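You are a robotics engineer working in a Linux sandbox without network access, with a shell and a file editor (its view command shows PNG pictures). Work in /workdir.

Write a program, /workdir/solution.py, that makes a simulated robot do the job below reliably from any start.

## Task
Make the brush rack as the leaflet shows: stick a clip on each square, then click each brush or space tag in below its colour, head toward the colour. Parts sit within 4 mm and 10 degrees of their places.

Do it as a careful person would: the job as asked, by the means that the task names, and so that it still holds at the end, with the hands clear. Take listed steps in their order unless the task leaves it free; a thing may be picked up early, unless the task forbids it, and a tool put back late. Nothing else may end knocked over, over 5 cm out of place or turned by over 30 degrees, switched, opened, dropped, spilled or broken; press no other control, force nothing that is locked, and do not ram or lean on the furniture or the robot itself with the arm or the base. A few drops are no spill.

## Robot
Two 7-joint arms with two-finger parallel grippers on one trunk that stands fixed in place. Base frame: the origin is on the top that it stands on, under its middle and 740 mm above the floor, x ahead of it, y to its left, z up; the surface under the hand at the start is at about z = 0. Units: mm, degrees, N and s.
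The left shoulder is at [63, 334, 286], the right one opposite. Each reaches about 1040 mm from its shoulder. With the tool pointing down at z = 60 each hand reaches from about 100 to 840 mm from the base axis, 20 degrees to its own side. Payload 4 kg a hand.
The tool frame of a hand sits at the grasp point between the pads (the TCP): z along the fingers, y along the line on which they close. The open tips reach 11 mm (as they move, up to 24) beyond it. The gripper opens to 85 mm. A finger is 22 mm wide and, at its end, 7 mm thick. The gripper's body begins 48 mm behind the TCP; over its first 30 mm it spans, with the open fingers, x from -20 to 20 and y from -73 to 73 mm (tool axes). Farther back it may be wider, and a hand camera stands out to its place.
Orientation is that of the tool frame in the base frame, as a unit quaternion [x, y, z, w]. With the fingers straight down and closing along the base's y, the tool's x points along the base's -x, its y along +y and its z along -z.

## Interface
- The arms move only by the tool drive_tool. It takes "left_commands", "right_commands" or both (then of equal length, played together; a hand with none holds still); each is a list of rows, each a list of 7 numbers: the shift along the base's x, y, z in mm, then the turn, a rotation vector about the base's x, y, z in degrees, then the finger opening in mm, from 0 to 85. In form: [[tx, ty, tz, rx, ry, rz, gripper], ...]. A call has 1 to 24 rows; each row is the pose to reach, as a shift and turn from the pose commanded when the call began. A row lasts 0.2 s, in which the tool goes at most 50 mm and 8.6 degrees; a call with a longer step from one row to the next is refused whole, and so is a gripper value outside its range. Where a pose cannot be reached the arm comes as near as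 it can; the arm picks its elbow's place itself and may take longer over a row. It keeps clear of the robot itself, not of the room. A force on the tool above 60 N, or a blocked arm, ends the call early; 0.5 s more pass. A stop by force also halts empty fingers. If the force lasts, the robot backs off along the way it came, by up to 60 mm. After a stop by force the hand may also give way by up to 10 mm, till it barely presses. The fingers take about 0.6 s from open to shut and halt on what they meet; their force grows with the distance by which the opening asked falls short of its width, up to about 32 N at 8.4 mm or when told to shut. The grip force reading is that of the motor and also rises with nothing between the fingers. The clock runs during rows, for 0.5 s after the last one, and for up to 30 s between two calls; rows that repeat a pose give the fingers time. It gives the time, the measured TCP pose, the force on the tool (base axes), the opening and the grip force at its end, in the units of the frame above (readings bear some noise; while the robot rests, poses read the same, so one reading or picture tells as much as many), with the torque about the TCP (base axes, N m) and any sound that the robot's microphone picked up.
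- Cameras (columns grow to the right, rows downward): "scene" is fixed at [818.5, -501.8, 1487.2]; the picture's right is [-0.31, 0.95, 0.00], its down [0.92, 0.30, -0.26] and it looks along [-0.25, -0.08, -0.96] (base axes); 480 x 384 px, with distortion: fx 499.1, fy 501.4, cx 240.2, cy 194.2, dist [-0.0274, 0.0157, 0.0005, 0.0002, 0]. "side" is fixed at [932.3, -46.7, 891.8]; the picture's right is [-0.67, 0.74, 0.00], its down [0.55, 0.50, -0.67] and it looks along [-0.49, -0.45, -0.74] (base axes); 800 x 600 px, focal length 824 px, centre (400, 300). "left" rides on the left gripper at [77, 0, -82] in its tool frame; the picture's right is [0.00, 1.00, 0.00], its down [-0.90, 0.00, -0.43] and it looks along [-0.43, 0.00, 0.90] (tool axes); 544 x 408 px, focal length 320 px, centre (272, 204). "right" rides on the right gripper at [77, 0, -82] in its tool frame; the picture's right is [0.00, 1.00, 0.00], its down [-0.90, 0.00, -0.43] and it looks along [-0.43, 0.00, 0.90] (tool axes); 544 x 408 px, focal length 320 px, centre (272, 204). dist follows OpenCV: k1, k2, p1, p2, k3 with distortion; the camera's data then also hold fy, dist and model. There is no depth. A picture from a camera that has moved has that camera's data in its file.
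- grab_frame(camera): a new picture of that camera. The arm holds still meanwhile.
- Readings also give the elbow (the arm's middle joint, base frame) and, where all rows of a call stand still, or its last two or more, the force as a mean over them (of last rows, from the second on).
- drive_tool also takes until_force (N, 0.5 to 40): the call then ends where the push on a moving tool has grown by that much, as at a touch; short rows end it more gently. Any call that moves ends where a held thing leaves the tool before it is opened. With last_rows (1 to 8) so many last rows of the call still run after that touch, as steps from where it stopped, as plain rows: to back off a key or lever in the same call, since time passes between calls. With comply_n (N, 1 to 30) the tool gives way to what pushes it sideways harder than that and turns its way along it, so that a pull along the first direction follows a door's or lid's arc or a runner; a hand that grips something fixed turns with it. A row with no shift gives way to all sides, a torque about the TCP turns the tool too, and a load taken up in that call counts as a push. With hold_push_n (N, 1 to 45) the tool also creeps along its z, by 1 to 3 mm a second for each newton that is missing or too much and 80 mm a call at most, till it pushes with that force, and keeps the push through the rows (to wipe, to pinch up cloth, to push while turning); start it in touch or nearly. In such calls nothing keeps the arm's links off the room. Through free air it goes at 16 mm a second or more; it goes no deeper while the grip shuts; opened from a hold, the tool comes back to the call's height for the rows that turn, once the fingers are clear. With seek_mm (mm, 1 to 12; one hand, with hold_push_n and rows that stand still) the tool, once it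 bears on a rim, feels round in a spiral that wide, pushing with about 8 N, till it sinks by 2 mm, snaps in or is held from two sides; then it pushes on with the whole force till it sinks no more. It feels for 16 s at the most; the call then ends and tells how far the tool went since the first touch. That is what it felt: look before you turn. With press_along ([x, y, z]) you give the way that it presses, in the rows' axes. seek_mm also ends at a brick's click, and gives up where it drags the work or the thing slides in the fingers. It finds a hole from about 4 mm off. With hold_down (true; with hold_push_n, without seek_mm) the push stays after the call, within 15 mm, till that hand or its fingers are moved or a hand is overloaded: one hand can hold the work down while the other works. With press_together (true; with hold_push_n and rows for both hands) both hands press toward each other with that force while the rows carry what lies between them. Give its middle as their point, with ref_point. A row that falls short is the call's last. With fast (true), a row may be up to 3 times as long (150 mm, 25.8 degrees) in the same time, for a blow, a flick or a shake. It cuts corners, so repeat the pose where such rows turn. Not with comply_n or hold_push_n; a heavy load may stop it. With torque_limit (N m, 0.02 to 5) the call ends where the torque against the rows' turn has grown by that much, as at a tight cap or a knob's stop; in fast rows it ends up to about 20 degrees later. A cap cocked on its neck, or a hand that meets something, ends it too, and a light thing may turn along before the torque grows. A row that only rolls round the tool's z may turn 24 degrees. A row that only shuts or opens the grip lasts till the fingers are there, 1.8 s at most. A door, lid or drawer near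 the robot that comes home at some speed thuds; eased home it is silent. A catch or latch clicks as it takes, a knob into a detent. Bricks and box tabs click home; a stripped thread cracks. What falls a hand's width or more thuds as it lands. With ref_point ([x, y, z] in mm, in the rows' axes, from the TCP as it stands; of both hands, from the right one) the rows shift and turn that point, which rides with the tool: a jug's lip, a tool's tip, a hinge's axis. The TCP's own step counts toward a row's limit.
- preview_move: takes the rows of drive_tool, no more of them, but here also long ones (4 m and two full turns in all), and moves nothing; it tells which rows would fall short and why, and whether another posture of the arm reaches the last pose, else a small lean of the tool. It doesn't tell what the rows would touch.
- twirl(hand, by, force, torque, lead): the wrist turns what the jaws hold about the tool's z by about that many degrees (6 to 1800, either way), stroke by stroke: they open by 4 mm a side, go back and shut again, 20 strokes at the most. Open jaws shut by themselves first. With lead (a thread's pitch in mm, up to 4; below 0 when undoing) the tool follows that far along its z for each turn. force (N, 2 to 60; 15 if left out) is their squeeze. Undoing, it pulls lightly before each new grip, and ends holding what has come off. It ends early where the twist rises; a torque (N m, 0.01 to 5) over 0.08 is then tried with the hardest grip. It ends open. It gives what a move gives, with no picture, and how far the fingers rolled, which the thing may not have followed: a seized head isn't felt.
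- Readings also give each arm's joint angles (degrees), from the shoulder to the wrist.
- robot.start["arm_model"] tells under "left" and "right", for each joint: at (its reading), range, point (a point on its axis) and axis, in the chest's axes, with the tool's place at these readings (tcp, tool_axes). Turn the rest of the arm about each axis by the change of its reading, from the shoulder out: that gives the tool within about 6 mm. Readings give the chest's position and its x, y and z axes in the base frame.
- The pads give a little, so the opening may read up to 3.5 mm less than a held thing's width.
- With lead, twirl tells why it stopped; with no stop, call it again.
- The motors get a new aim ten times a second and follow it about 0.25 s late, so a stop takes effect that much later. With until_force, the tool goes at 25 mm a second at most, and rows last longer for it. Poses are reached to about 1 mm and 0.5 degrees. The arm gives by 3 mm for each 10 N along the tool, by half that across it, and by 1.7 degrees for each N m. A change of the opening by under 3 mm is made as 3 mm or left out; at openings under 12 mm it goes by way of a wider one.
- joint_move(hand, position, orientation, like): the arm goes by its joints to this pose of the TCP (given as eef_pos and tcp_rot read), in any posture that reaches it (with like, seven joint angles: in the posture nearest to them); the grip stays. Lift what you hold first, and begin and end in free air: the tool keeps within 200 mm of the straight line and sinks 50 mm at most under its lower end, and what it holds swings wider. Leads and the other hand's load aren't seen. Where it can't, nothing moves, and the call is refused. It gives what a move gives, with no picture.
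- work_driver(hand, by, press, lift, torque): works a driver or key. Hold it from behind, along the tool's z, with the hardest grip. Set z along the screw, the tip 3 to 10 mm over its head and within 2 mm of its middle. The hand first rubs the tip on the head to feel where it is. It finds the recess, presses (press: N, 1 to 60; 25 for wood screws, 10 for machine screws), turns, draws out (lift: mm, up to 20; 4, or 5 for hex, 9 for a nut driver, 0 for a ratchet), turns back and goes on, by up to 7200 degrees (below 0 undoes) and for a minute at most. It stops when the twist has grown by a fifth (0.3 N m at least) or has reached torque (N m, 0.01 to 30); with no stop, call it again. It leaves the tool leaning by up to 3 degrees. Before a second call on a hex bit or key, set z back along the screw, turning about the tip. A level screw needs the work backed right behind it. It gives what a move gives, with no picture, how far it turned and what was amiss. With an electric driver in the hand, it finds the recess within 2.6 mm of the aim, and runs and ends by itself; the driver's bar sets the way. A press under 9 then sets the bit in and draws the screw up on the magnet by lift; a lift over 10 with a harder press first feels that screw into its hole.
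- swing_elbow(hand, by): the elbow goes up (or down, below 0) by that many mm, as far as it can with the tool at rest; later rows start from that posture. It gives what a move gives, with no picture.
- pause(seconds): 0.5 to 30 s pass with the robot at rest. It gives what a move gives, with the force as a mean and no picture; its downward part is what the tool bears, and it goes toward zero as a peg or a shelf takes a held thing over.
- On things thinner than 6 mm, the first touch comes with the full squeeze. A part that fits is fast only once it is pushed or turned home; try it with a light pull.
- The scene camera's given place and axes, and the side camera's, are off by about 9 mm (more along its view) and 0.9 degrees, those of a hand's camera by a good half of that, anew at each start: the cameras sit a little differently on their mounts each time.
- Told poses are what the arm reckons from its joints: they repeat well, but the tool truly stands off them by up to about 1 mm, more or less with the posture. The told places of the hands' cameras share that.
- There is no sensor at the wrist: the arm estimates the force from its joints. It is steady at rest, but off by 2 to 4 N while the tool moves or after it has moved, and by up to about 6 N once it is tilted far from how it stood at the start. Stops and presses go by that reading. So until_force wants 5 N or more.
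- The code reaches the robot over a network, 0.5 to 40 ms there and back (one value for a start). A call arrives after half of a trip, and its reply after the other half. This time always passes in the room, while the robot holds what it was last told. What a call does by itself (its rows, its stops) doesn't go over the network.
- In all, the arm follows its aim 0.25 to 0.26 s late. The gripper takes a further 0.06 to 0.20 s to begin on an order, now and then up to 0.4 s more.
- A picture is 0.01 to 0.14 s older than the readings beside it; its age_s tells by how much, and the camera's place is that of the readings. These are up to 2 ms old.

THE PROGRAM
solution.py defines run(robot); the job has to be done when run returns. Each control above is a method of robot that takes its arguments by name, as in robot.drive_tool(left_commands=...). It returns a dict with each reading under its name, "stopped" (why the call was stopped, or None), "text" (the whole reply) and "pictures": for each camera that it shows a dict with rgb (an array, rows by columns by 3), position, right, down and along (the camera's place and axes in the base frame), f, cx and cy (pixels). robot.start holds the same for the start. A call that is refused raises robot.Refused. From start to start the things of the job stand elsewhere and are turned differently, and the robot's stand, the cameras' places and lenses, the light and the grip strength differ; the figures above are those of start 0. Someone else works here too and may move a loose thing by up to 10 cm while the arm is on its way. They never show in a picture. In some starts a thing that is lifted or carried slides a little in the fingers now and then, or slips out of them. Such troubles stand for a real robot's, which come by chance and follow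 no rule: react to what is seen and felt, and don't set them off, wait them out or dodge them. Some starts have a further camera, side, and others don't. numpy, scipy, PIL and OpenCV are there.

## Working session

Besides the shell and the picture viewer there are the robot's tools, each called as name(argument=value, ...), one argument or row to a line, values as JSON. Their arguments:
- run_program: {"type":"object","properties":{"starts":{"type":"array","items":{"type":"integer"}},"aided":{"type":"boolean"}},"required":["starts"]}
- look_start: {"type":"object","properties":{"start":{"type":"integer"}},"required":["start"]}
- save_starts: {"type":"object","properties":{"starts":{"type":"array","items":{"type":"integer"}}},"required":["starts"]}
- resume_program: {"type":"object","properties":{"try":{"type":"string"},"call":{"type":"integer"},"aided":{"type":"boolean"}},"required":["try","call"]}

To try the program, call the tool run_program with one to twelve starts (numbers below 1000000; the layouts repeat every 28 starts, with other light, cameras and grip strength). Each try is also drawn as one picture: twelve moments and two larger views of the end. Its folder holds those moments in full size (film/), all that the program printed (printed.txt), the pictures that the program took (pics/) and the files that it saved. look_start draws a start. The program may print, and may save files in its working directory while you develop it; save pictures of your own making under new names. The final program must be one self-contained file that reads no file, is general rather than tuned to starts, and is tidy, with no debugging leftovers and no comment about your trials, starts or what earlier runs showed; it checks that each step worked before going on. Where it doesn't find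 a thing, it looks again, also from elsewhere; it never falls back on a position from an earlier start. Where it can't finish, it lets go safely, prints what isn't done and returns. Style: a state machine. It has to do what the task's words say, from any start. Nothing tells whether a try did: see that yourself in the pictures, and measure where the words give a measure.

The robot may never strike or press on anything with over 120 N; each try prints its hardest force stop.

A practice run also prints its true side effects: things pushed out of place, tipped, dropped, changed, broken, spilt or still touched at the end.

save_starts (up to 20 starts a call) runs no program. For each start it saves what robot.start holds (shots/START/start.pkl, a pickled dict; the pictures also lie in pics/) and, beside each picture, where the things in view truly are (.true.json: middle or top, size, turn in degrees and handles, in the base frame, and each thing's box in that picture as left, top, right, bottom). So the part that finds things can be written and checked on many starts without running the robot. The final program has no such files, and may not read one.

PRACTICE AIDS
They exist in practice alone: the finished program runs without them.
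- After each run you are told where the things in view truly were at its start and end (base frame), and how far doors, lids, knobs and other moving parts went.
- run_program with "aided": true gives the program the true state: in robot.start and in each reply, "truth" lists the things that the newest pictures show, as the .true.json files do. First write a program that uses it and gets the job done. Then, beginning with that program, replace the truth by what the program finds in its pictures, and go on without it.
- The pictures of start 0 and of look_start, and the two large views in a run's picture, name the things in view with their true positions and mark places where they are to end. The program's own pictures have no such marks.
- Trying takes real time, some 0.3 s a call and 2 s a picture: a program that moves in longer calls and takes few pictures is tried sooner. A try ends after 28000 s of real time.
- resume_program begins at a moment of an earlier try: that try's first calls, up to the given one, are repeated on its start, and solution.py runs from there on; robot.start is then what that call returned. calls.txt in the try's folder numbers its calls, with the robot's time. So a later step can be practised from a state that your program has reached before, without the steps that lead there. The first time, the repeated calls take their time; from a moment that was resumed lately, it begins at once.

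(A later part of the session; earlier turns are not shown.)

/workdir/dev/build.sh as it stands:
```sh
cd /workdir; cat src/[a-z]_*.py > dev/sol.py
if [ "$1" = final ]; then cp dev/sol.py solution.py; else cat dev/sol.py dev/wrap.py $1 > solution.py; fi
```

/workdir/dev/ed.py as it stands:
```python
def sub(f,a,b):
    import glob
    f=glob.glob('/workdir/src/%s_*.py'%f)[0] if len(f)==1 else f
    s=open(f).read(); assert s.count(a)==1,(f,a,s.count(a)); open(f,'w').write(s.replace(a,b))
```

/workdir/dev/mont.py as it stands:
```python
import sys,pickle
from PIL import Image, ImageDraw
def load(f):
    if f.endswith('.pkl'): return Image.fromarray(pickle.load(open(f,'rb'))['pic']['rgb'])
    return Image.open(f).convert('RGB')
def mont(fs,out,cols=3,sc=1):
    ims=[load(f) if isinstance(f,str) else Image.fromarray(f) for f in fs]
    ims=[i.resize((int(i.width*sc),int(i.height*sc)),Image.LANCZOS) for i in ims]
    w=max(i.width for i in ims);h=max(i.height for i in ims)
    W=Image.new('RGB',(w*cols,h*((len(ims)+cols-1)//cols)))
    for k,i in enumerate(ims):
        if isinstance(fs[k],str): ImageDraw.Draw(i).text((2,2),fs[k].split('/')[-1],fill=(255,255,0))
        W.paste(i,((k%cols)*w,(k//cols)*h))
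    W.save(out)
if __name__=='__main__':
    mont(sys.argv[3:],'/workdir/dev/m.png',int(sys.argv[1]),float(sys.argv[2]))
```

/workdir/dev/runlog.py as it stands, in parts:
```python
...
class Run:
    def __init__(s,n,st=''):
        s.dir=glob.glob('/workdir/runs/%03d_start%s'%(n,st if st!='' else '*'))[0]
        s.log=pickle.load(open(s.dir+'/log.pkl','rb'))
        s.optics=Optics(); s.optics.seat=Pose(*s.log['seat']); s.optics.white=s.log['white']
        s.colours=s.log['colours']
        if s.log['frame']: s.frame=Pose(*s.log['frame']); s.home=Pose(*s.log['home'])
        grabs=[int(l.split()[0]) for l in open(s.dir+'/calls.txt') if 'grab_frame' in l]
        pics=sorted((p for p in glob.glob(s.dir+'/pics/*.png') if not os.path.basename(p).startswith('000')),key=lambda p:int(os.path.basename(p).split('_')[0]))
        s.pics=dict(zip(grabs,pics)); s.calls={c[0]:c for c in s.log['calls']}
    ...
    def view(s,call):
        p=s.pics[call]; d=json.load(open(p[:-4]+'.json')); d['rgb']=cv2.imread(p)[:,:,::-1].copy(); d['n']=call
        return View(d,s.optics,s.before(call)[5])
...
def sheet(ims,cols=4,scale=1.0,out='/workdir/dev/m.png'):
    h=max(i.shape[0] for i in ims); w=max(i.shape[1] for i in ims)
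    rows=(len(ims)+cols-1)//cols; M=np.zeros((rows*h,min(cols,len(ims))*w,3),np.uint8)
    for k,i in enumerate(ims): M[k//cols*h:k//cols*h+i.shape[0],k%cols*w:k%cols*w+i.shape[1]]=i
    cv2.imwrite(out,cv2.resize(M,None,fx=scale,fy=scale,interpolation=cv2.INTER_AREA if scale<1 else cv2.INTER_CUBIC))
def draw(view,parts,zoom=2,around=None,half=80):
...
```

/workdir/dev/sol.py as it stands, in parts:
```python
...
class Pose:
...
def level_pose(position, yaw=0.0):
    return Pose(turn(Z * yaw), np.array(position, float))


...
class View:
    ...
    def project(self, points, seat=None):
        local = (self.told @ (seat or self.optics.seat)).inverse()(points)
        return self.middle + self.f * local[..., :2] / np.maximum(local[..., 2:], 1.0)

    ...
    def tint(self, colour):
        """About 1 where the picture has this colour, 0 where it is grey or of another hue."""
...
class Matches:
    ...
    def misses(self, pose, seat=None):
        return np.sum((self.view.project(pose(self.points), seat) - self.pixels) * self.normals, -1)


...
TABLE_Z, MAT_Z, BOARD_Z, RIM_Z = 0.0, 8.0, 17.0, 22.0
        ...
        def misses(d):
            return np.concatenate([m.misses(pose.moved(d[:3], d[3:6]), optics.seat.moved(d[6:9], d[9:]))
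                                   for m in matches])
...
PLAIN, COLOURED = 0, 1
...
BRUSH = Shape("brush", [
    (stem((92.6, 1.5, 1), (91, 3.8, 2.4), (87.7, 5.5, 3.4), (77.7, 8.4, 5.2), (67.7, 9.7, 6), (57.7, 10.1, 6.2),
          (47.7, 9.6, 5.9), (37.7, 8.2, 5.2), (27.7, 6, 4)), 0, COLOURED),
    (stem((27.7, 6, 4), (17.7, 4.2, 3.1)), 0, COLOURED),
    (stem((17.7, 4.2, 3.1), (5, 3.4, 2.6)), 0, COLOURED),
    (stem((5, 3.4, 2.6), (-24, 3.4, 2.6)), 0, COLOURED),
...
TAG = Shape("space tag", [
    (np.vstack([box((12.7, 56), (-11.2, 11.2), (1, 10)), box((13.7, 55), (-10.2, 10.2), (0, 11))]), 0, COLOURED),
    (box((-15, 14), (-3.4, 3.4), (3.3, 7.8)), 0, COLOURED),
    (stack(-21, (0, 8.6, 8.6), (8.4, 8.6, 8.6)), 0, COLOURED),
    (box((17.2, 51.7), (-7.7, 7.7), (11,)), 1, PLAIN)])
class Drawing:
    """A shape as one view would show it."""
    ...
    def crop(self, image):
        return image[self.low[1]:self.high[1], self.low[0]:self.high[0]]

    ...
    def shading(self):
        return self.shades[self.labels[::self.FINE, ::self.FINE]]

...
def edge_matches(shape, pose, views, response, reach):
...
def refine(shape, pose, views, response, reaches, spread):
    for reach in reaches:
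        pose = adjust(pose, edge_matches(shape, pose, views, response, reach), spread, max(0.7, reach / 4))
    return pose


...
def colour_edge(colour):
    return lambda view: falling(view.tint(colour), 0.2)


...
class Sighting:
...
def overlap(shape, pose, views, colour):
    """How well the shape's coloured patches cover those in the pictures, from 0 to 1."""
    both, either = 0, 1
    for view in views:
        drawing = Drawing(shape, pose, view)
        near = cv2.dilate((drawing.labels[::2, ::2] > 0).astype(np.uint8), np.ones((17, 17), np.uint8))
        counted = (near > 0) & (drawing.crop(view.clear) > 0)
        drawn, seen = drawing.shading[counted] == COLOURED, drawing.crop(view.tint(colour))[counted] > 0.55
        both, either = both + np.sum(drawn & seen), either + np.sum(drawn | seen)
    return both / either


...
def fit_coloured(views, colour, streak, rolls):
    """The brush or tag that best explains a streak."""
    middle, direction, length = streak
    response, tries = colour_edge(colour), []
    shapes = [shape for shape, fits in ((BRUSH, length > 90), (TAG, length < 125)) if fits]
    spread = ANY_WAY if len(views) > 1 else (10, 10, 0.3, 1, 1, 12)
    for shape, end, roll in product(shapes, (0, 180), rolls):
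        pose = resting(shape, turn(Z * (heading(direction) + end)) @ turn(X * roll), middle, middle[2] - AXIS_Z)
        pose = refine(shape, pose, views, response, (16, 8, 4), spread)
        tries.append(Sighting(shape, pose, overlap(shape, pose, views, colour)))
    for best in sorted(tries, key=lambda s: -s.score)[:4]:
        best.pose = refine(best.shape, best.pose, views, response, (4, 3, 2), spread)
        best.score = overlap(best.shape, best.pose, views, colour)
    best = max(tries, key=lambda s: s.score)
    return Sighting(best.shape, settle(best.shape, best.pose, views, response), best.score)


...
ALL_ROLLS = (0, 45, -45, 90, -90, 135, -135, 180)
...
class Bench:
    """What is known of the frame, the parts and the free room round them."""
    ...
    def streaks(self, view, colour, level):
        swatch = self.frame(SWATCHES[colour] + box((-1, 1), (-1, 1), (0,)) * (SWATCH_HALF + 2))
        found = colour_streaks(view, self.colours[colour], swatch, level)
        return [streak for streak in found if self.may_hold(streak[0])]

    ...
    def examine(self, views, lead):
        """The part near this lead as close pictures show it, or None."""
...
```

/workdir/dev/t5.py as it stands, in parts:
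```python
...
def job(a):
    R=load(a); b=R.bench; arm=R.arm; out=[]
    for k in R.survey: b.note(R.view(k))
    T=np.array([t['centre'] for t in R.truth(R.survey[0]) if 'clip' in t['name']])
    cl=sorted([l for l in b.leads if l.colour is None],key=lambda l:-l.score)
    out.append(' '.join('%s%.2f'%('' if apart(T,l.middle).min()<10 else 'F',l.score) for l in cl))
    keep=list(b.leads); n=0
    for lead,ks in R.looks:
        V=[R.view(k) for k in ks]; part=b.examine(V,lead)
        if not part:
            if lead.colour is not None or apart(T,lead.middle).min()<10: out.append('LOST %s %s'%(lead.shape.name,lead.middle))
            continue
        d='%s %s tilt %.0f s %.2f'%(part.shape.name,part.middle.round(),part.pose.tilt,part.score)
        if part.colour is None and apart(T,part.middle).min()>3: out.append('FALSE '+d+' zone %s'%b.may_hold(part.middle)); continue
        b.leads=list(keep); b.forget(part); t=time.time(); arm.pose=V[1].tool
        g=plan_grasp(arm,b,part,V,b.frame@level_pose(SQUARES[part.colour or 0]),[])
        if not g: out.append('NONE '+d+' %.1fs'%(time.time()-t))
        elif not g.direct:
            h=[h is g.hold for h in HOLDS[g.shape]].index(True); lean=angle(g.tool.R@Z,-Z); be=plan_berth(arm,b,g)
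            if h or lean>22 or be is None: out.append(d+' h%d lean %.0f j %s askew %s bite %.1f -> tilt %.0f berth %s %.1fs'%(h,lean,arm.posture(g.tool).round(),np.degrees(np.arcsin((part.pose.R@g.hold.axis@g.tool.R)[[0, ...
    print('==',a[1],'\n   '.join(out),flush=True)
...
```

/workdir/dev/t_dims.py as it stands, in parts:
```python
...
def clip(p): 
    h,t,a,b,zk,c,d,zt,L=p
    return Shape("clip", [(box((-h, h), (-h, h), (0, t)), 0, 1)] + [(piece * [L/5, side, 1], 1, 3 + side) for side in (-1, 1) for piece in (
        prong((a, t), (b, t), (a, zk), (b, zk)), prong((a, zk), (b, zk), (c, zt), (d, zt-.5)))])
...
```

```bash
cd /workdir/dev; sh build.sh; grep -n -A1 "INSPECT (4, 4)" ../runs/038_start12/printed.txt | cut -c1-230 | head -24; cat > t13.py <<'E'
from runlog import *
R=Run(38,12); txt=open(R.dir+'/printed.txt').read()
cs=[int(m[1]) for m in re.finditer(r'#(\d+) t\d+ INSPECT \(4, 4\)',txt)]
b=Bench(R.home,R.colours,Pose(*R.log['leaflet'])); ims=[]
for c in [c for c in cs if c>1040][:2]:
    ks=[k for k in R.pics if k>c][:2]; V=[R.view(k) for k in ks]
    st=b.streaks(V[0],4,MAT_Z)[0]
    p=fit_coloured(V,R.colours[4],st,ALL_ROLLS); print(c,p.pose.tilt,p.score,p.middle)
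    for v in V:
        ims.append(draw(v,[],2,p.middle,80)); ims.append(draw(v,[(p.shape,p.pose)],2,p.middle,80))
        u,w=np.clip(v.project(p.middle),80,np.array(v.shape[::-1])-80).astype(int)
        ims.append(cv2.cvtColor(cv2.resize((v.tint(R.colours[4])[w-80:w+80,u-80:u+80]*220).astype(np.uint8),None,fx=2,fy=2),cv2.COLOR_GRAY2BGR))
sheet(ims,3)
E
python t13.py
```

```text
381:#989 t1901 INSPECT (4, 4)
382-     lead space tag at [  344.3 -1027.6] head -161 tilt 0 z 8.0 s 0.93 -> space tag at [  345.2 -1027.3] head -162 tilt 10 z 8.4 s 0.79 | true tag [346.0, -1027.0, 14.0] yaw -72.0 tilt 0
--
386:#1008 t1938 INSPECT (4, 4)
387-     lead space tag at [ 301.8 -930.3] head -135 tilt 0 z 8.0 s 1.00 -> space tag at [ 306.2 -925.1] head -134 tilt 0 z 8.0 s 0.75 | true tag [307.0, -925.0, 14.0] yaw -45.0 tilt 0
--
393:#1029 t1975 INSPECT (4, 4)
394-     lead space tag at [ 252.7 -791.8] head -45 tilt 177 z 19.5 s 0.85 -> space tag at [ 254.3 -791. ] head -45 tilt 173 z 30.3 s 0.58 | true tag [256.0, -791.0, 24.0] yaw -135.0 tilt 178
--
398:#1045 t2011 INSPECT (4, 4)
399-     lead space tag at [ 281.8 -920.3] head -60 tilt 125 z 34.0 s 1.00 -> space tag at [ 271.3 -925.8] head -49 tilt 158 z 19.8 s 0.69 | true tag [272.0, -925.0, 14.0] yaw -139.0 tilt 180
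--
487:#1084 t2064 INSPECT (4, 4)
488-     lead space tag at [ 331.8 -920.3] head 90 tilt 125 z 34.0 s 1.00 -> space tag at [ 338.2 -919.6] head 87 tilt 154 z 19.7 s 0.85 | true tag [338.0, -919.0, 14.0] yaw -3.0 tilt 180
--
492:#1103 t2106 INSPECT (4, 4)
493-     lead space tag at [ 301.8 -930.3] head 135 tilt 125 z 31.5 s 1.00 -> space tag at [ 295.8 -938.5] head 137 tilt 173 z 20.0 s 0.62 | true tag [296.0, -938.0, 14.0] yaw 47.0 tilt 180
--
497:#1121 t2147 INSPECT (4, 4)
498-     lead space tag at [ 321.8 -920.3] head 120 tilt 135 z 31.0 s 1.00 -> space tag at [ 326.4 -918.6] head 124 tilt 132 z 18.3 s 0.67 | true tag [326.0, -919.0, 14.0] yaw 35.0 tilt 180
--
504:#1138 t2173 INSPECT (4, 4)
505-     lead space tag at [ 316.9 -925.3] head 119 tilt 177 z 19.6 s 0.94 -> space tag at [ 317.6 -925.5] head 119 tilt 139 z 18.6 s 0.71 | true tag [317.0, -925.0, 14.0] yaw 29.0 tilt 180
--
1045 158.056652739285 0.6942798247874259 [ 271.33 -925.81   14.06]
1084 172.74835714518204 0.6192004278646878 [ 295.78 -938.51   13.99]
```

View /workdir/dev/m.png

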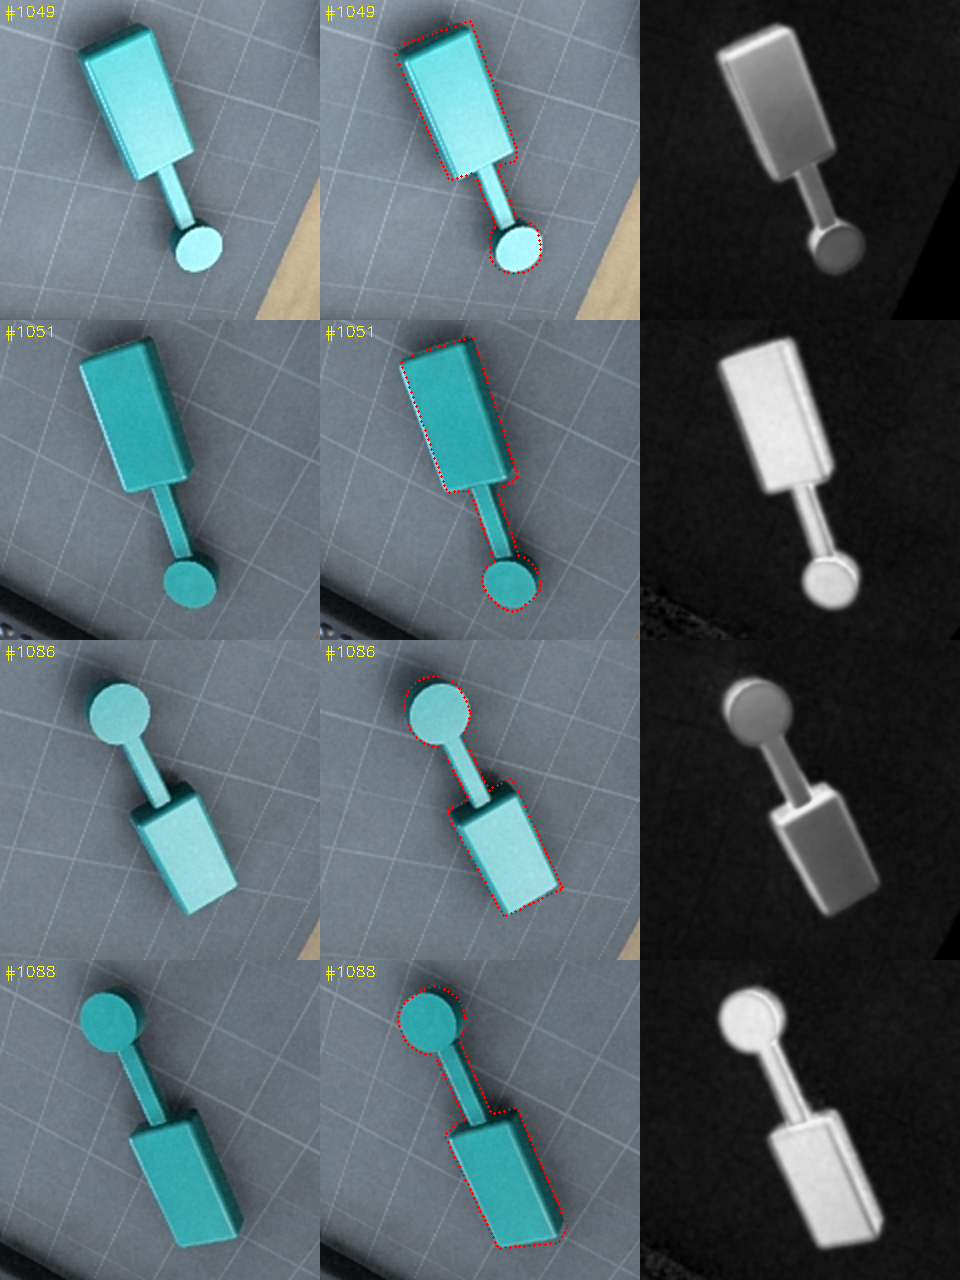

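```bash
cd /workdir/dev; cat > t14.py <<'E'
from runlog import *
import sol
from multiprocessing import Pool
old=sol.overlap
def new(shape, pose, views, colour):
    both, either = 0, 1
    for view in views:
        drawing = Drawing(shape, pose, view)
        covered = drawing.labels[::2, ::2] > 0
        near = cv2.dilate(covered.astype(np.uint8), np.ones((17, 17), np.uint8)) * drawing.crop(view.clear) > 0
        drawn, tint = drawing.shading[near] == COLOURED, drawing.crop(view.tint(colour))[near]
        seen, pale = tint > 0.55, (tint > 0.2) & (tint <= 0.55)
        both += np.sum(drawn & seen)
        either += np.sum((drawn | seen) & ~pale) + 0.2 * np.sum(covered[near] & pale)
    return both / either
def job(a):
    n,st=a; R=Run(n,st); txt=open(R.dir+'/printed.txt').read(); out=[]
    b=Bench(R.home,R.colours,Pose(*R.log['leaflet']))
    for m in re.finditer(r'#(\d+) t\d+ INSPECT \(\d, (\d)\)\n +lead (\w[\w ]*) at \[ *([-\d.]+) +([-\d.]+) *\].*-> .* tilt (\d+) z .* s ([\d.]+) \| true (\w+) (\[.*\]) yaw ([-\d.]+) tilt (\d+)',txt):
        if m[2]=='7' or (float(m[7])>0.78 and abs(int(m[6])-int(m[11]))<4): continue
        shape={'brush':BRUSH,'space tag':TAG}[m[3]]; lead=Sighting(shape,level_pose(np.array([float(m[4]),float(m[5]),14])-shape.middle),1,int(m[2]))
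        ref=txt[:m.start()].count('REFUSED')
        if ref: continue
        V=[R.view(k) for k in [k for k in R.pics if k>int(m[1])][:2]]
        sol.overlap=new; p=b.examine(V,lead)
        out.append((n,st,int(m[1]),shape.name[0],int(m[2]),int(m[11]),int(m[6]),float(m[7]),round(p.pose.tilt) if p else None,round(p.score,2) if p else None))
    return out
if __name__=='__main__':
    cv2.setNumThreads(1)
    A=[(int(d.split('/')[-1][:3]),int(d.split('start')[-1])) for a in ('036','037','038') for d in glob.glob('/workdir/runs/%s_*'%a)]
    rs=sum(Pool(2).map(job,A,1),[])
    for r in rs:
        if r[8] is None or abs(r[5]-r[6])>3 or abs(r[5]-r[8])>3: print(*r)
    print(len(rs),'old bad',sum(abs(r[5]-r[6])>7 for r in rs),'new bad',sum(r[8] is None or abs(r[5]-r[8])>7 for r in rs),'new scores',np.percentile([r[9] for r in rs if r[9]],(0,10,50)))
E
time OMP_NUM_THREADS=1 python t14.py
```

```text
36 8 421 b 2 90 97 0.8 97 0.84
36 8 474 b 2 90 95 0.8 96 0.85
36 8 716 s 1 0 10 0.72 0 0.87
36 22 669 s 1 26 30 0.76 161 0.77
37 21 486 b 5 173 168 0.89 168 0.95
37 21 772 s 4 15 19 0.83 19 0.91
37 7 579 b 5 90 94 0.87 94 0.89
37 1 492 b 5 11 15 0.88 15 0.91
38 15 472 b 2 179 175 0.89 175 0.92
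38 15 583 b 3 90 94 0.81 94 0.88
38 15 600 b 3 90 96 0.82 96 0.89
38 15 619 b 3 90 96 0.84 96 0.9
38 12 831 b 6 62 67 0.83 66 0.86
38 12 989 s 4 0 10 0.79 10 0.9
38 12 1029 s 4 178 173 0.58 173 0.82
38 12 1045 s 4 180 158 0.69 177 0.91
38 13 632 b 2 135 140 0.91 140 0.92
38 13 668 b 2 133 144 0.83 144 0.84
38 13 787 b 3 173 165 0.88 163 0.93
38 13 805 b 3 173 165 0.88 165 0.94
38 13 825 b 3 138 146 0.81 146 0.86
38 11 1606 b 3 102 107 0.86 107 0.88
38 11 1642 b 3 90 94 0.87 94 0.9
38 11 1662 b 3 90 94 0.86 94 0.89
38 11 1681 b 3 90 94 0.87 94 0.89
38 16 813 b 3 90 95 0.81 95 0.88
38 16 826 b 3 90 94 0.8 94 0.87
38 16 838 b 3 90 95 0.8 95 0.86
38 16 954 b 5 90 96 0.81 96 0.88
38 16 990 b 5 90 94 0.86 94 0.9
38 16 1010 b 5 90 94 0.87 94 0.9
38 16 1068 b 5 133 137 0.91 141 0.94
38 16 1163 b 5 90 94 0.87 94 0.9
38 10 1181 b 6 90 97 0.89 97 0.92
38 10 1233 b 6 180 171 0.84 171 0.91
38 10 1251 b 6 133 146 0.89 146 0.94
38 10 1268 b 6 90 99 0.82 99 0.9
38 10 1278 b 6 90 98 0.83 98 0.89
38 10 1294 b 6 62 67 0.85 67 0.86
68 old bad 11 new bad 11 new scores [0.76 0.84 0.89]
real	0m20.833s
user	0m39.601s
sys	0m0.273s
```

```bash
cd /workdir/dev; python - <<'E'
from ed import sub
sub('runlog.py',"        pics=sorted(","        for r in map(int,re.findall(r'#(\\d+) REFUSED',open(s.dir+'/printed.txt').read())): grabs=[g+(g>=r) for g in grabs]\n        pics=sorted(")
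sub('t14.py',"        if ref: continue\n","")
sub('t14.py',"if r[8] is None or abs(r[5]-r[6])>3 or abs(r[5]-r[8])>3: print(*r)","if r[8] is None or r[3]=='s' and (abs(r[5]-r[6])>3 or abs(r[5]-r[8])>3): print(*r)")
E
OMP_NUM_THREADS=1 python t14.py; cat > t13.py <<'E'
from runlog import *
import sol,t14
sol.overlap=t14.new
ims=[]
for n,st,c,col in [(36,22,669,1),(38,15,1095,4)]:
    R=Run(n,st); b=Bench(R.home,R.colours,Pose(*R.log['leaflet']))
    ks=[k for k in R.pics if k>c][:2]; V=[R.view(k) for k in ks]
    s=b.streaks(V[0],col,MAT_Z)+b.streaks(V[1],col,MAT_Z); print(s)
    p=b.examine(V,Sighting(TAG,level_pose(s[0][0]-TAG.middle),1,col)); print(c,p.pose.tilt,p.score,p.middle)
    for v in V:
        ims.append(draw(v,[],2,p.middle,80)); ims.append(draw(v,[(p.shape,p.pose)],2,p.middle,80))
        u,w=np.clip(v.project(p.middle),80,np.array(v.shape[::-1])-80).astype(int)
        ims.append(cv2.cvtColor(cv2.resize((v.tint(R.colours[col])[w-80:w+80,u-80:u+80]*220).astype(np.uint8),None,fx=2,fy=2),cv2.COLOR_GRAY2BGR))
sheet(ims,3,0.85)
E
grep -A1 "INSPECT (4, 4)" ../runs/038_start15/printed.txt | cut -c1-230 | head -5;python t13.py
```

```text
36 8 716 s 1 0 10 0.72 0 0.87
36 22 669 s 1 26 30 0.76 161 0.77
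37 21 772 s 4 15 19 0.83 19 0.91
38 15 907 s 1 180 175 0.92 175 0.97
38 15 926 s 1 180 175 0.94 175 0.98
38 15 945 s 1 180 167 0.94 170 0.98
38 15 984 s 1 180 173 0.95 173 0.98
38 15 1004 s 1 180 172 0.95 172 0.98
38 15 1023 s 1 180 174 0.88 174 0.97
38 15 1042 s 1 180 175 0.94 175 0.98
38 12 989 s 4 0 10 0.79 10 0.9
38 12 1029 s 4 178 173 0.58 173 0.82
38 12 1045 s 4 180 158 0.69 177 0.91
38 12 1084 s 4 180 154 0.85 179 0.95
38 12 1103 s 4 180 173 0.62 173 0.88
38 12 1121 s 4 180 132 0.67 179 0.9
38 12 1138 s 4 180 139 0.71 179 0.91
38 12 1151 s 4 180 121 0.59 179 0.84
38 12 1166 s 4 180 127 0.65 175 0.87
38 12 1178 s 4 180 146 0.71 176 0.9
38 12 1199 s 4 180 117 0.69 178 0.87
38 12 1215 s 4 180 127 0.67 179 0.86
38 12 1221 s 4 180 151 0.78 177 0.92
38 12 1237 s 4 180 119 0.67 180 0.87
38 12 1249 s 4 180 113 0.68 179 0.88
102 old bad 24 new bad 13 new scores [0.74 0.83 0.88]
#1060 t2179 INSPECT (4, 4)
     lead space tag at [ 516.7 -900.5] head 171 tilt 0 z 8.0 s 0.84 -> space tag at [ 516.5 -899.9] head 171 tilt 0 z 8.0 s 0.81 | true tag [517.0, -900.0, 14.0] yaw -99.0 tilt 0
--
#1081 t2224 INSPECT (4, 4)
     lead space tag at [ 368.3 -690. ] head 6 tilt 0 z 8.0 s 0.74 -> space tag at [ 368.7 -689.6] head 7 tilt 22 z 20.6 s 0.85 | true tag [369.0, -690.0, 26.0] yaw 97.0 tilt 23
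[(array([ 192.97, -346.65,   13.5 ]), array([-0.02, -1.  , -0.  ]), np.float64(86.09288796909709)), (array([ 193.35, -348.66,   13.5 ]), array([-0.04, -1.  , -0.  ]), np.float64(88.62855227879818))]
669 161.41723290548708 0.7686173675302694 [ 188.68 -347.94    7.77]
[(array([ 387.59, -688.69,   13.5 ]), array([-0.92, -0.39, -0.  ]), np.float64(49.269487248411565)), (array([ 369.9 , -684.31,   13.5 ]), array([-1.  , -0.05, -0.  ]), np.float64(89.75109079820807))]
1095 0.0 0.7568043395508185 [ 371.07 -690.48   23.  ]
```

View /workdir/dev/m.png

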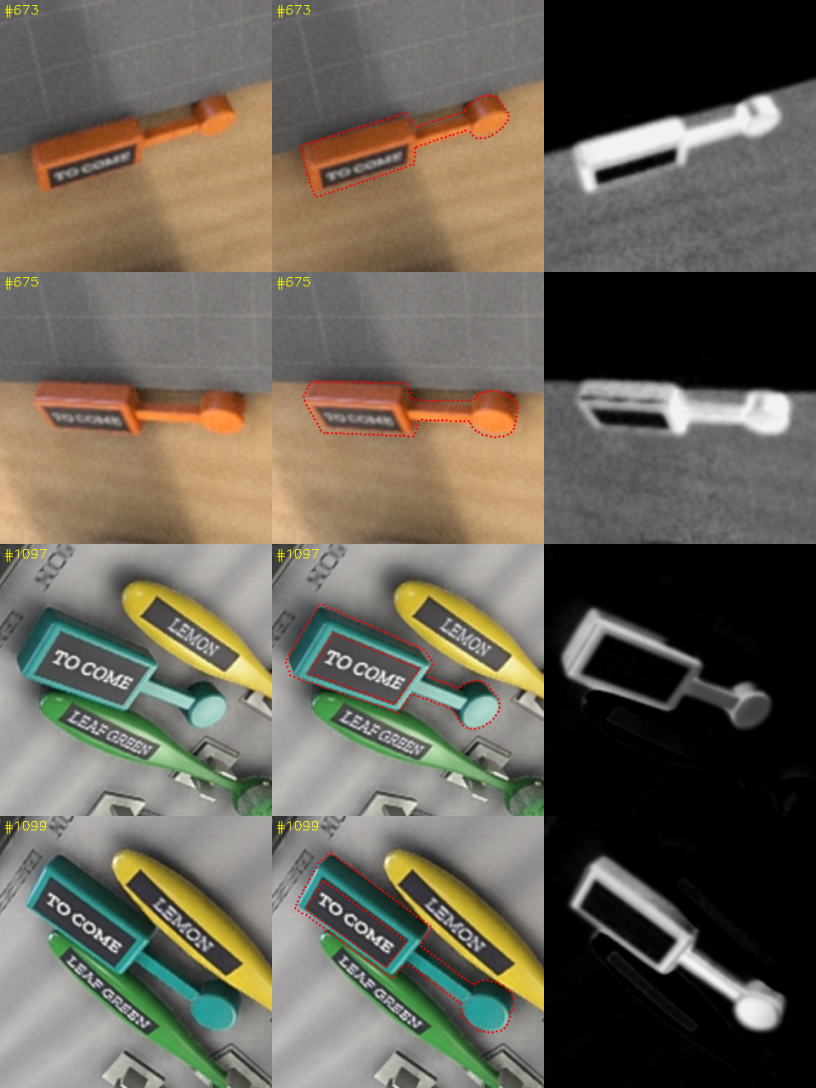

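```bash
cd /workdir/dev; grep -h SLID ../runs/03[678]_*/printed.txt | cut -c1-90 | awk '{print}' | head -30; python - <<'E'
from ed import sub
sub('c','''    """How well the shape's coloured patches cover those in the pictures, from 0 to 1."""
    both, either = 0, 1
    for view in views:
        drawing = Drawing(shape, pose, view)
        near = cv2.dilate((drawing.labels[::2, ::2] > 0).astype(np.uint8), np.ones((17, 17), np.uint8))
        counted = (near > 0) & (drawing.crop(view.clear) > 0)
        drawn, seen = drawing.shading[counted] == COLOURED, drawing.crop(view.tint(colour))[counted] > 0.55
        both, either = both + np.sum(drawn & seen), either + np.sum(drawn | seen)
''','''    """How well the shape's coloured patches cover those in the pictures, from 0 to 1; pale glare counts little."""
    both, either = 0, 1
    for view in views:
        drawing = Drawing(shape, pose, view)
        covered = drawing.labels[::Drawing.FINE, ::Drawing.FINE] > 0
        near = cv2.dilate(covered.astype(np.uint8), np.ones((17, 17), np.uint8)) * drawing.crop(view.clear) > 0
        drawn, tint = drawing.shading[near] == COLOURED, drawing.crop(view.tint(colour))[near]
        seen, pale = tint > 0.55, (tint > 0.2) & (tint <= 0.55)
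        both += np.sum(drawn & seen)
        either += np.sum((drawn | seen) & ~pale) + 0.2 * np.sum(covered[near] & pale)
''')
sub('c','''        pose = refine(shape, pose, views, response, (16, 8, 4), spread)
        tries.append(Sighting(shape, pose, overlap(shape, pose, views, colour)))
    for best in sorted(tries, key=lambda s: -s.score)[:4]:
        best.pose = refine(best.shape, best.pose, views, response, (4, 3, 2), spread)
        best.score = overlap(best.shape, best.pose, views, colour)
''','''        pose = refine(shape, pose, views, response, (16, 8, 4, 4, 3, 2), spread)
        tries.append(Sighting(shape, pose, overlap(shape, pose, views, colour)))
''')
E
sh build.sh; OMP_NUM_THREADS=1 python t14.py | head -4;  OMP_NUM_THREADS=1 python t14.py | tail -1
```

```text
     #218 SLID [-0.1  0.2  0.3] tilt 16 -> 11 w 10.3
     #165 SLID [-2.  -2.1 51.7] tilt 0 -> 0 w 0.0
     #101 SLID [-0.3  0.1  3.5] tilt 0 -> 0 w 10.0
     #279 SLID [ 8.8 -6.1 50.5] tilt 0 -> 0 w 0.0
     #440 SLID [-11.7   2.9  60.3] tilt 5 -> 5 w 0.0
     #513 SLID [ 0.2 -1.1  0.4] tilt 0 -> 8 w 18.9
     #41 SLID [-0.5 -2.   0. ] tilt 0 -> 1 w 9.9
     #181 SLID [ 2.   0.3 -0.6] tilt 0 -> 0 w 9.9
     #517 SLID [ 0.7 -0.8 -1.3] tilt 2 -> 11 w 18.3
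     #532 SLID [-1.9 -0.3  0.6] tilt 0 -> 0 w 19.2
     #78 SLID [ 0.5 -2.4 50.7] tilt 0 -> 0 w 0.0
     #239 SLID [-11.5  -3.3  47. ] tilt 24 -> 24 w 0.0
     #533 SLID [-36.7   3.5  45.7] tilt 0 -> 1 w 16.5
     #150 SLID [-2.7  0.2 28. ] tilt 0 -> 0 w 0.0
     #574 SLID [-0.1  0.3 -0.2] tilt 14 -> 17 w 18.3
     #576 SLID [-34.9  34.1  50.4] tilt 17 -> 90 w 0.0
     #103 SLID [ 2.1  1.5 51.9] tilt 0 -> 0 w 0.0
     #120 SLID [ 0.7 -0.   1.9] tilt 0 -> 0 w 9.9
     #223 SLID [-0.3  1.6  1.5] tilt 0 -> 0 w 9.9
     #260 SLID [-4.9 -0.5 50.4] tilt 0 -> 0 w 0.0
     #320 SLID [15.7  4.7 49.7] tilt 0 -> 119 w 0.0
     #473 SLID [1.8 0.8 0.4] tilt 0 -> 0 w 9.9
     #552 SLID [ 1.  -0.4 50.9] tilt 0 -> 0 w 0.0
     #602 SLID [ 0.2 -0.9  3.3] tilt 0 -> 0 w 9.9
     #638 SLID [-0.1  0.1  2.5] tilt 0 -> 0 w 9.9
     #832 SLID [-0.9 -0.7 -6.5] tilt 17 -> 19 w 18.0
     #867 SLID [-10.7 -16.5  -5.1] tilt 0 -> 0 w 22.8
     #887 SLID [20.9 -1.5 17.7] tilt 0 -> 0 w 19.2
     #888 SLID [-21.3   3.  -20.6] tilt 0 -> 5 w 19.2
     #908 SLID [20.6 -2.4 18.1] tilt 0 -> 0 w 19.2
36 8 716 s 1 0 10 0.72 0 0.87
36 22 669 s 1 26 30 0.76 161 0.77
37 21 772 s 4 15 19 0.83 19 0.91
38 15 907 s 1 180 175 0.92 175 0.97
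102 old bad 24 new bad 13 new scores [0.74 0.83 0.88]
```

```bash
cd /workdir/dev; cat > t15.py <<'E'
from runlog import *
import sol
R=Run(36,22); b=Bench(R.home,R.colours,Pose(*R.log['leaflet']))
V=[R.view(k) for k in (673,675)]; col=R.colours[1]
o=sol.overlap
def spy(shape,pose,views,colour):
    s=o(shape,pose,views,colour)
    if s>0.6: print(shape.name,'tilt %.0f'%pose.tilt,pose(shape.middle),'%.3f'%s,['%.2f'%o(shape,pose,[v],colour) for v in views], 'edge %.2f'%np.mean(np.concatenate([m.weights*(abs(m.misses(pose))<1.2) for m in edge_matches(shape,pose,views,colour_edge(colour),2)])))
    return s
sol.overlap=spy
for v in V:
    for s in b.streaks(v,1,MAT_Z): p=fit_coloured(V,col,s,ALL_ROLLS); print('->',p.pose.tilt)
E
python t15.py
```

```text
space tag tilt 69 [ 190.55 -346.92    8.25] 0.725 ['0.72', '0.72'] edge 0.29
space tag tilt 42 [ 190.13 -347.18   10.26] 0.657 ['0.67', '0.65'] edge 0.31
space tag tilt 42 [ 189.67 -346.99    9.64] 0.657 ['0.67', '0.64'] edge 0.29
space tag tilt 69 [ 190.53 -346.88    8.23] 0.724 ['0.72', '0.72'] edge 0.28
space tag tilt 109 [ 193.91 -347.1     7.44] 0.666 ['0.67', '0.66'] edge 0.25
space tag tilt 109 [ 193.36 -347.13    6.88] 0.671 ['0.68', '0.67'] edge 0.25
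space tag tilt 134 [ 190.92 -347.02    5.48] 0.705 ['0.71', '0.70'] edge 0.30
space tag tilt 30 [ 188.77 -348.08   10.  ] 0.762 ['0.73', '0.79'] edge 0.49
space tag tilt 30 [ 188.79 -348.09   10.03] 0.762 ['0.73', '0.79'] edge 0.49
space tag tilt 66 [ 188.24 -348.13    5.86] 0.652 ['0.65', '0.65'] edge 0.32
space tag tilt 129 [ 189.62 -348.15    5.87] 0.647 ['0.65', '0.64'] edge 0.36
space tag tilt 161 [ 188.68 -347.94    7.77] 0.769 ['0.76', '0.78'] edge 0.43
-> 161.41723290548708
space tag tilt 69 [ 190.52 -346.91    8.21] 0.725 ['0.72', '0.72'] edge 0.29
space tag tilt 43 [ 190.09 -347.2    10.09] 0.657 ['0.67', '0.64'] edge 0.30
space tag tilt 42 [ 189.91 -347.13    9.97] 0.657 ['0.67', '0.64'] edge 0.30
space tag tilt 69 [ 190.55 -346.9     8.28] 0.724 ['0.72', '0.72'] edge 0.28
space tag tilt 109 [ 193.98 -347.03    7.45] 0.662 ['0.67', '0.66'] edge 0.25
space tag tilt 109 [ 193.91 -347.06    7.41] 0.666 ['0.67', '0.66'] edge 0.25
space tag tilt 134 [ 190.8 -347.     5.3] 0.705 ['0.71', '0.70'] edge 0.30
space tag tilt 30 [ 188.77 -348.1    10.  ] 0.761 ['0.73', '0.79'] edge 0.49
space tag tilt 30 [ 188.76 -348.07    9.97] 0.761 ['0.73', '0.79'] edge 0.49
space tag tilt 66 [ 188.28 -348.12    5.86] 0.652 ['0.65', '0.65'] edge 0.33
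space tag tilt 129 [ 189.64 -348.13    5.93] 0.647 ['0.65', '0.64'] edge 0.36
space tag tilt 129 [ 189.62 -348.14    5.88] 0.647 ['0.65', '0.64'] edge 0.37
-> 29.832332710097443
```

```bash
cd /workdir/dev; python - <<'E'
from ed import sub
sub('c','''        either += np.sum((drawn | seen) & ~pale) + 0.2 * np.sum(covered[near] & pale)
''','''        either += np.sum(np.select([~covered[near], pale], [0.5 * seen, 0.2], drawn | seen))
''')
E
sh build.sh; python t15.py | sort -k8 | grep -E "tilt (30|161|69)|->" | uniq | head; sed -i 's/sol.overlap=new; //' t14.py;  OMP_NUM_THREADS=1 python t14.py | tail -1; grep -B3 -A3 "turned in the" ../runs/03[678]_*/printed.txt | cut -c1-200 | head -40; grep REFUSED ../runs/038*/printed.txt | cut -c1-420 | head -3
```

```text
-> 29.87731746510269
-> 29.898149992081397
space tag tilt 69 [ 190.55 -346.9     8.28] 0.828 ['0.83', '0.83'] edge 0.28
space tag tilt 30 [ 188.77 -348.1    10.  ] 0.846 ['0.83', '0.87'] edge 0.49
space tag tilt 161 [ 188.68 -347.94    7.77] 0.818 ['0.82', '0.82'] edge 0.43
space tag tilt 69 [ 190.52 -346.91    8.21] 0.829 ['0.83', '0.83'] edge 0.29
space tag tilt 69 [ 190.53 -346.88    8.23] 0.828 ['0.83', '0.83'] edge 0.28
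space tag tilt 69 [ 190.55 -346.92    8.25] 0.829 ['0.83', '0.83'] edge 0.29
space tag tilt 30 [ 188.76 -348.07    9.97] 0.846 ['0.83', '0.87'] edge 0.49
space tag tilt 30 [ 188.77 -348.08   10.  ] 0.846 ['0.83', '0.87'] edge 0.49
102 old bad 24 new bad 16 new scores [0.74 0.83 0.89]
../runs/036_start24/printed.txt-     hold 0 direct [-24.  31.   0. 133.   0.  16.  22.] room 136 lean 0 askew [ 0. -0.] w 19.2 pred [ 309.1 -451.    66.6] 0 | true brush [309.0, -451.0, 72.0] yaw 88.0
../runs/036_start24/printed.txt-#512 t814 PLACE (3, 3)
../runs/036_start24/printed.txt-     #513 SLID [ 0.2 -1.1  0.4] tilt 0 -> 8 w 18.9
../runs/036_start24/printed.txt:place, the brush or tag of square 4: the part has turned in the fingers
../runs/036_start24/printed.txt-#514 t817 RECOVER (3, 3)
../runs/036_start24/printed.txt-#514 t817 SET_ASIDE (3, 3)
../runs/036_start24/printed.txt-#518 t826 INSPECT (3, 3)
--
../runs/038_start12/printed.txt-#761 t1434 GRASP (6, 6)
../runs/038_start12/printed.txt-     hold 0 direct [ -7.  36.   0. 118.   0.  26.  21.] room 65 lean 0 askew [-0. -0.] w 19.2 pred [ 411.8 -383.2   66.6] 0 | true brush [411.0, -383.0, 73.0] yaw 104.0
../runs/038_start12/printed.txt-#767 t1445 PLACE (6, 6)
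../runs/038_start12/printed.txt:place, the brush or tag of square 7: the part has turned in the fingers
../runs/038_start12/printed.txt-#769 t1447 RECOVER (6, 6)
../runs/038_start12/printed.txt-#769 t1447 SET_ASIDE (6, 6)
../runs/038_start12/printed.txt-#773 t1456 INSPECT (6, 6)
--
../runs/038_start12/printed.txt-#778 t1466 GRASP (6, 6)
../runs/038_start12/printed.txt-     hold 0 direct [ -9.  35.   0. 121.   0.  24.  10.] room 64 lean 0 askew [ 0. -0.] w 19.2 pred [ 393.3 -390.4   66.6] 0 | true brush [393.0, -391.0, 73.0] yaw 90.0 
../runs/038_start12/printed.txt-#784 t1477 PLACE (6, 6)
../runs/038_start12/printed.txt:place, the brush or tag of square 7: the part has turned in the fingers
../runs/038_start12/printed.txt-#786 t1479 RECOVER (6, 6)
../runs/038_start12/printed.txt-#786 t1479 SET_ASIDE (6, 6)
../runs/038_start12/printed.txt-#790 t1488 INSPECT (6, 6)
--
../runs/038_start12/printed.txt-#796 t1501 GRASP (6, 6)
../runs/038_start12/printed.txt-     hold 0 direct [ -9.  35.   0. 121.   0.  24.  10.] room 64 lean 0 askew [-0. -0.] w 19.2 pred [ 392.6 -390.8   66.9] 0 | true brush [392.0, -391.0, 73.0] yaw 91.0 
../runs/038_start12/printed.txt-#802 t1513 PLACE (6, 6)
../runs/038_start12/printed.txt:place, the brush or tag of square 7: the part has turned in the fingers
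../runs/038_start12/printed.txt-#804 t1515 RECOVER (6, 6)
../runs/038_start12/printed.txt-#804 t1515 SET_ASIDE (6, 6)
../runs/038_start12/printed.txt-#808 t1524 INSPECT (6, 6)
--
../runs/038_start12/printed.txt-#852 t1620 GRASP (6, 6)
../runs/038_start12/printed.txt-     hold 0 direct [-11.  35.   0. 122.   0.  24.  -4.] room 64 lean 0 askew [ 0. -0.] w 19.2 pred [ 391.7 -391.    66.7] 0 | true brush [391.0, -391.0, 73.0] yaw 75.0 
../runs/038_start12/printed.txt-#858 t1633 PLACE (6, 6)
../runs/038_start12/printed.txt:place, the brush or tag of square 7: the part has turned in the fingers
../runs/038_start12/printed.txt-#860 t1636 RECOVER (6, 6)
../runs/038_start12/printed.txt-#860 t1636 SET_ASIDE (6, 6)
../runs/038_start12/printed.txt-#864 t1644 INSPECT (6, 6)
../runs/038_start12/printed.txt:     #1058 REFUSED joint_move it found no way there; nothing moved {'hand': 'right', 'position': [295.43933871045226, -945.7521691625418, 112.30900425827807], 'like': [-57.283305323135906, 66.3392959373443, 0.0, 36.10237057772297, 25.861475640411445, 87.61172265743637, -0.19980800132201593], 'orientation': [0.8651632287200068, -0.44154208114539584, -0.18104387393406854, 0.1541307690226
../runs/038_start12/printed.txt:     #1059 REFUSED joint_move it found no way there; nothing moved {'hand': 'right', 'position': [272.0133661514403, -929.1114650090458, 112.30900425827807], 'like': [-58.2052086766097, 61.12687919029181, 0.0, 47.81179135990624, 26.309741581596057, 81.38549022745806, -2.2675068253907593], 'orientation': [0.8651632287200068, -0.44154208114539584, -0.18104387393406854, 0.1541307690226417
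../runs/038_start12/printed.txt:     #1060 REFUSED joint_move it found no way there; nothing moved {'hand': 'right', 'position': [295.43933871045226, -945.7521691625418, 142.30900425827807], 'like': [-57.283305323135906, 65.03811512737458, 0.0, 33.45851573191963, 25.843062030581958, 91.16221118576036, 1.5202569091755826], 'orientation': [0.8651632287200068, -0.44154208114539584, -0.18104387393406854, 0.15413076902264
```

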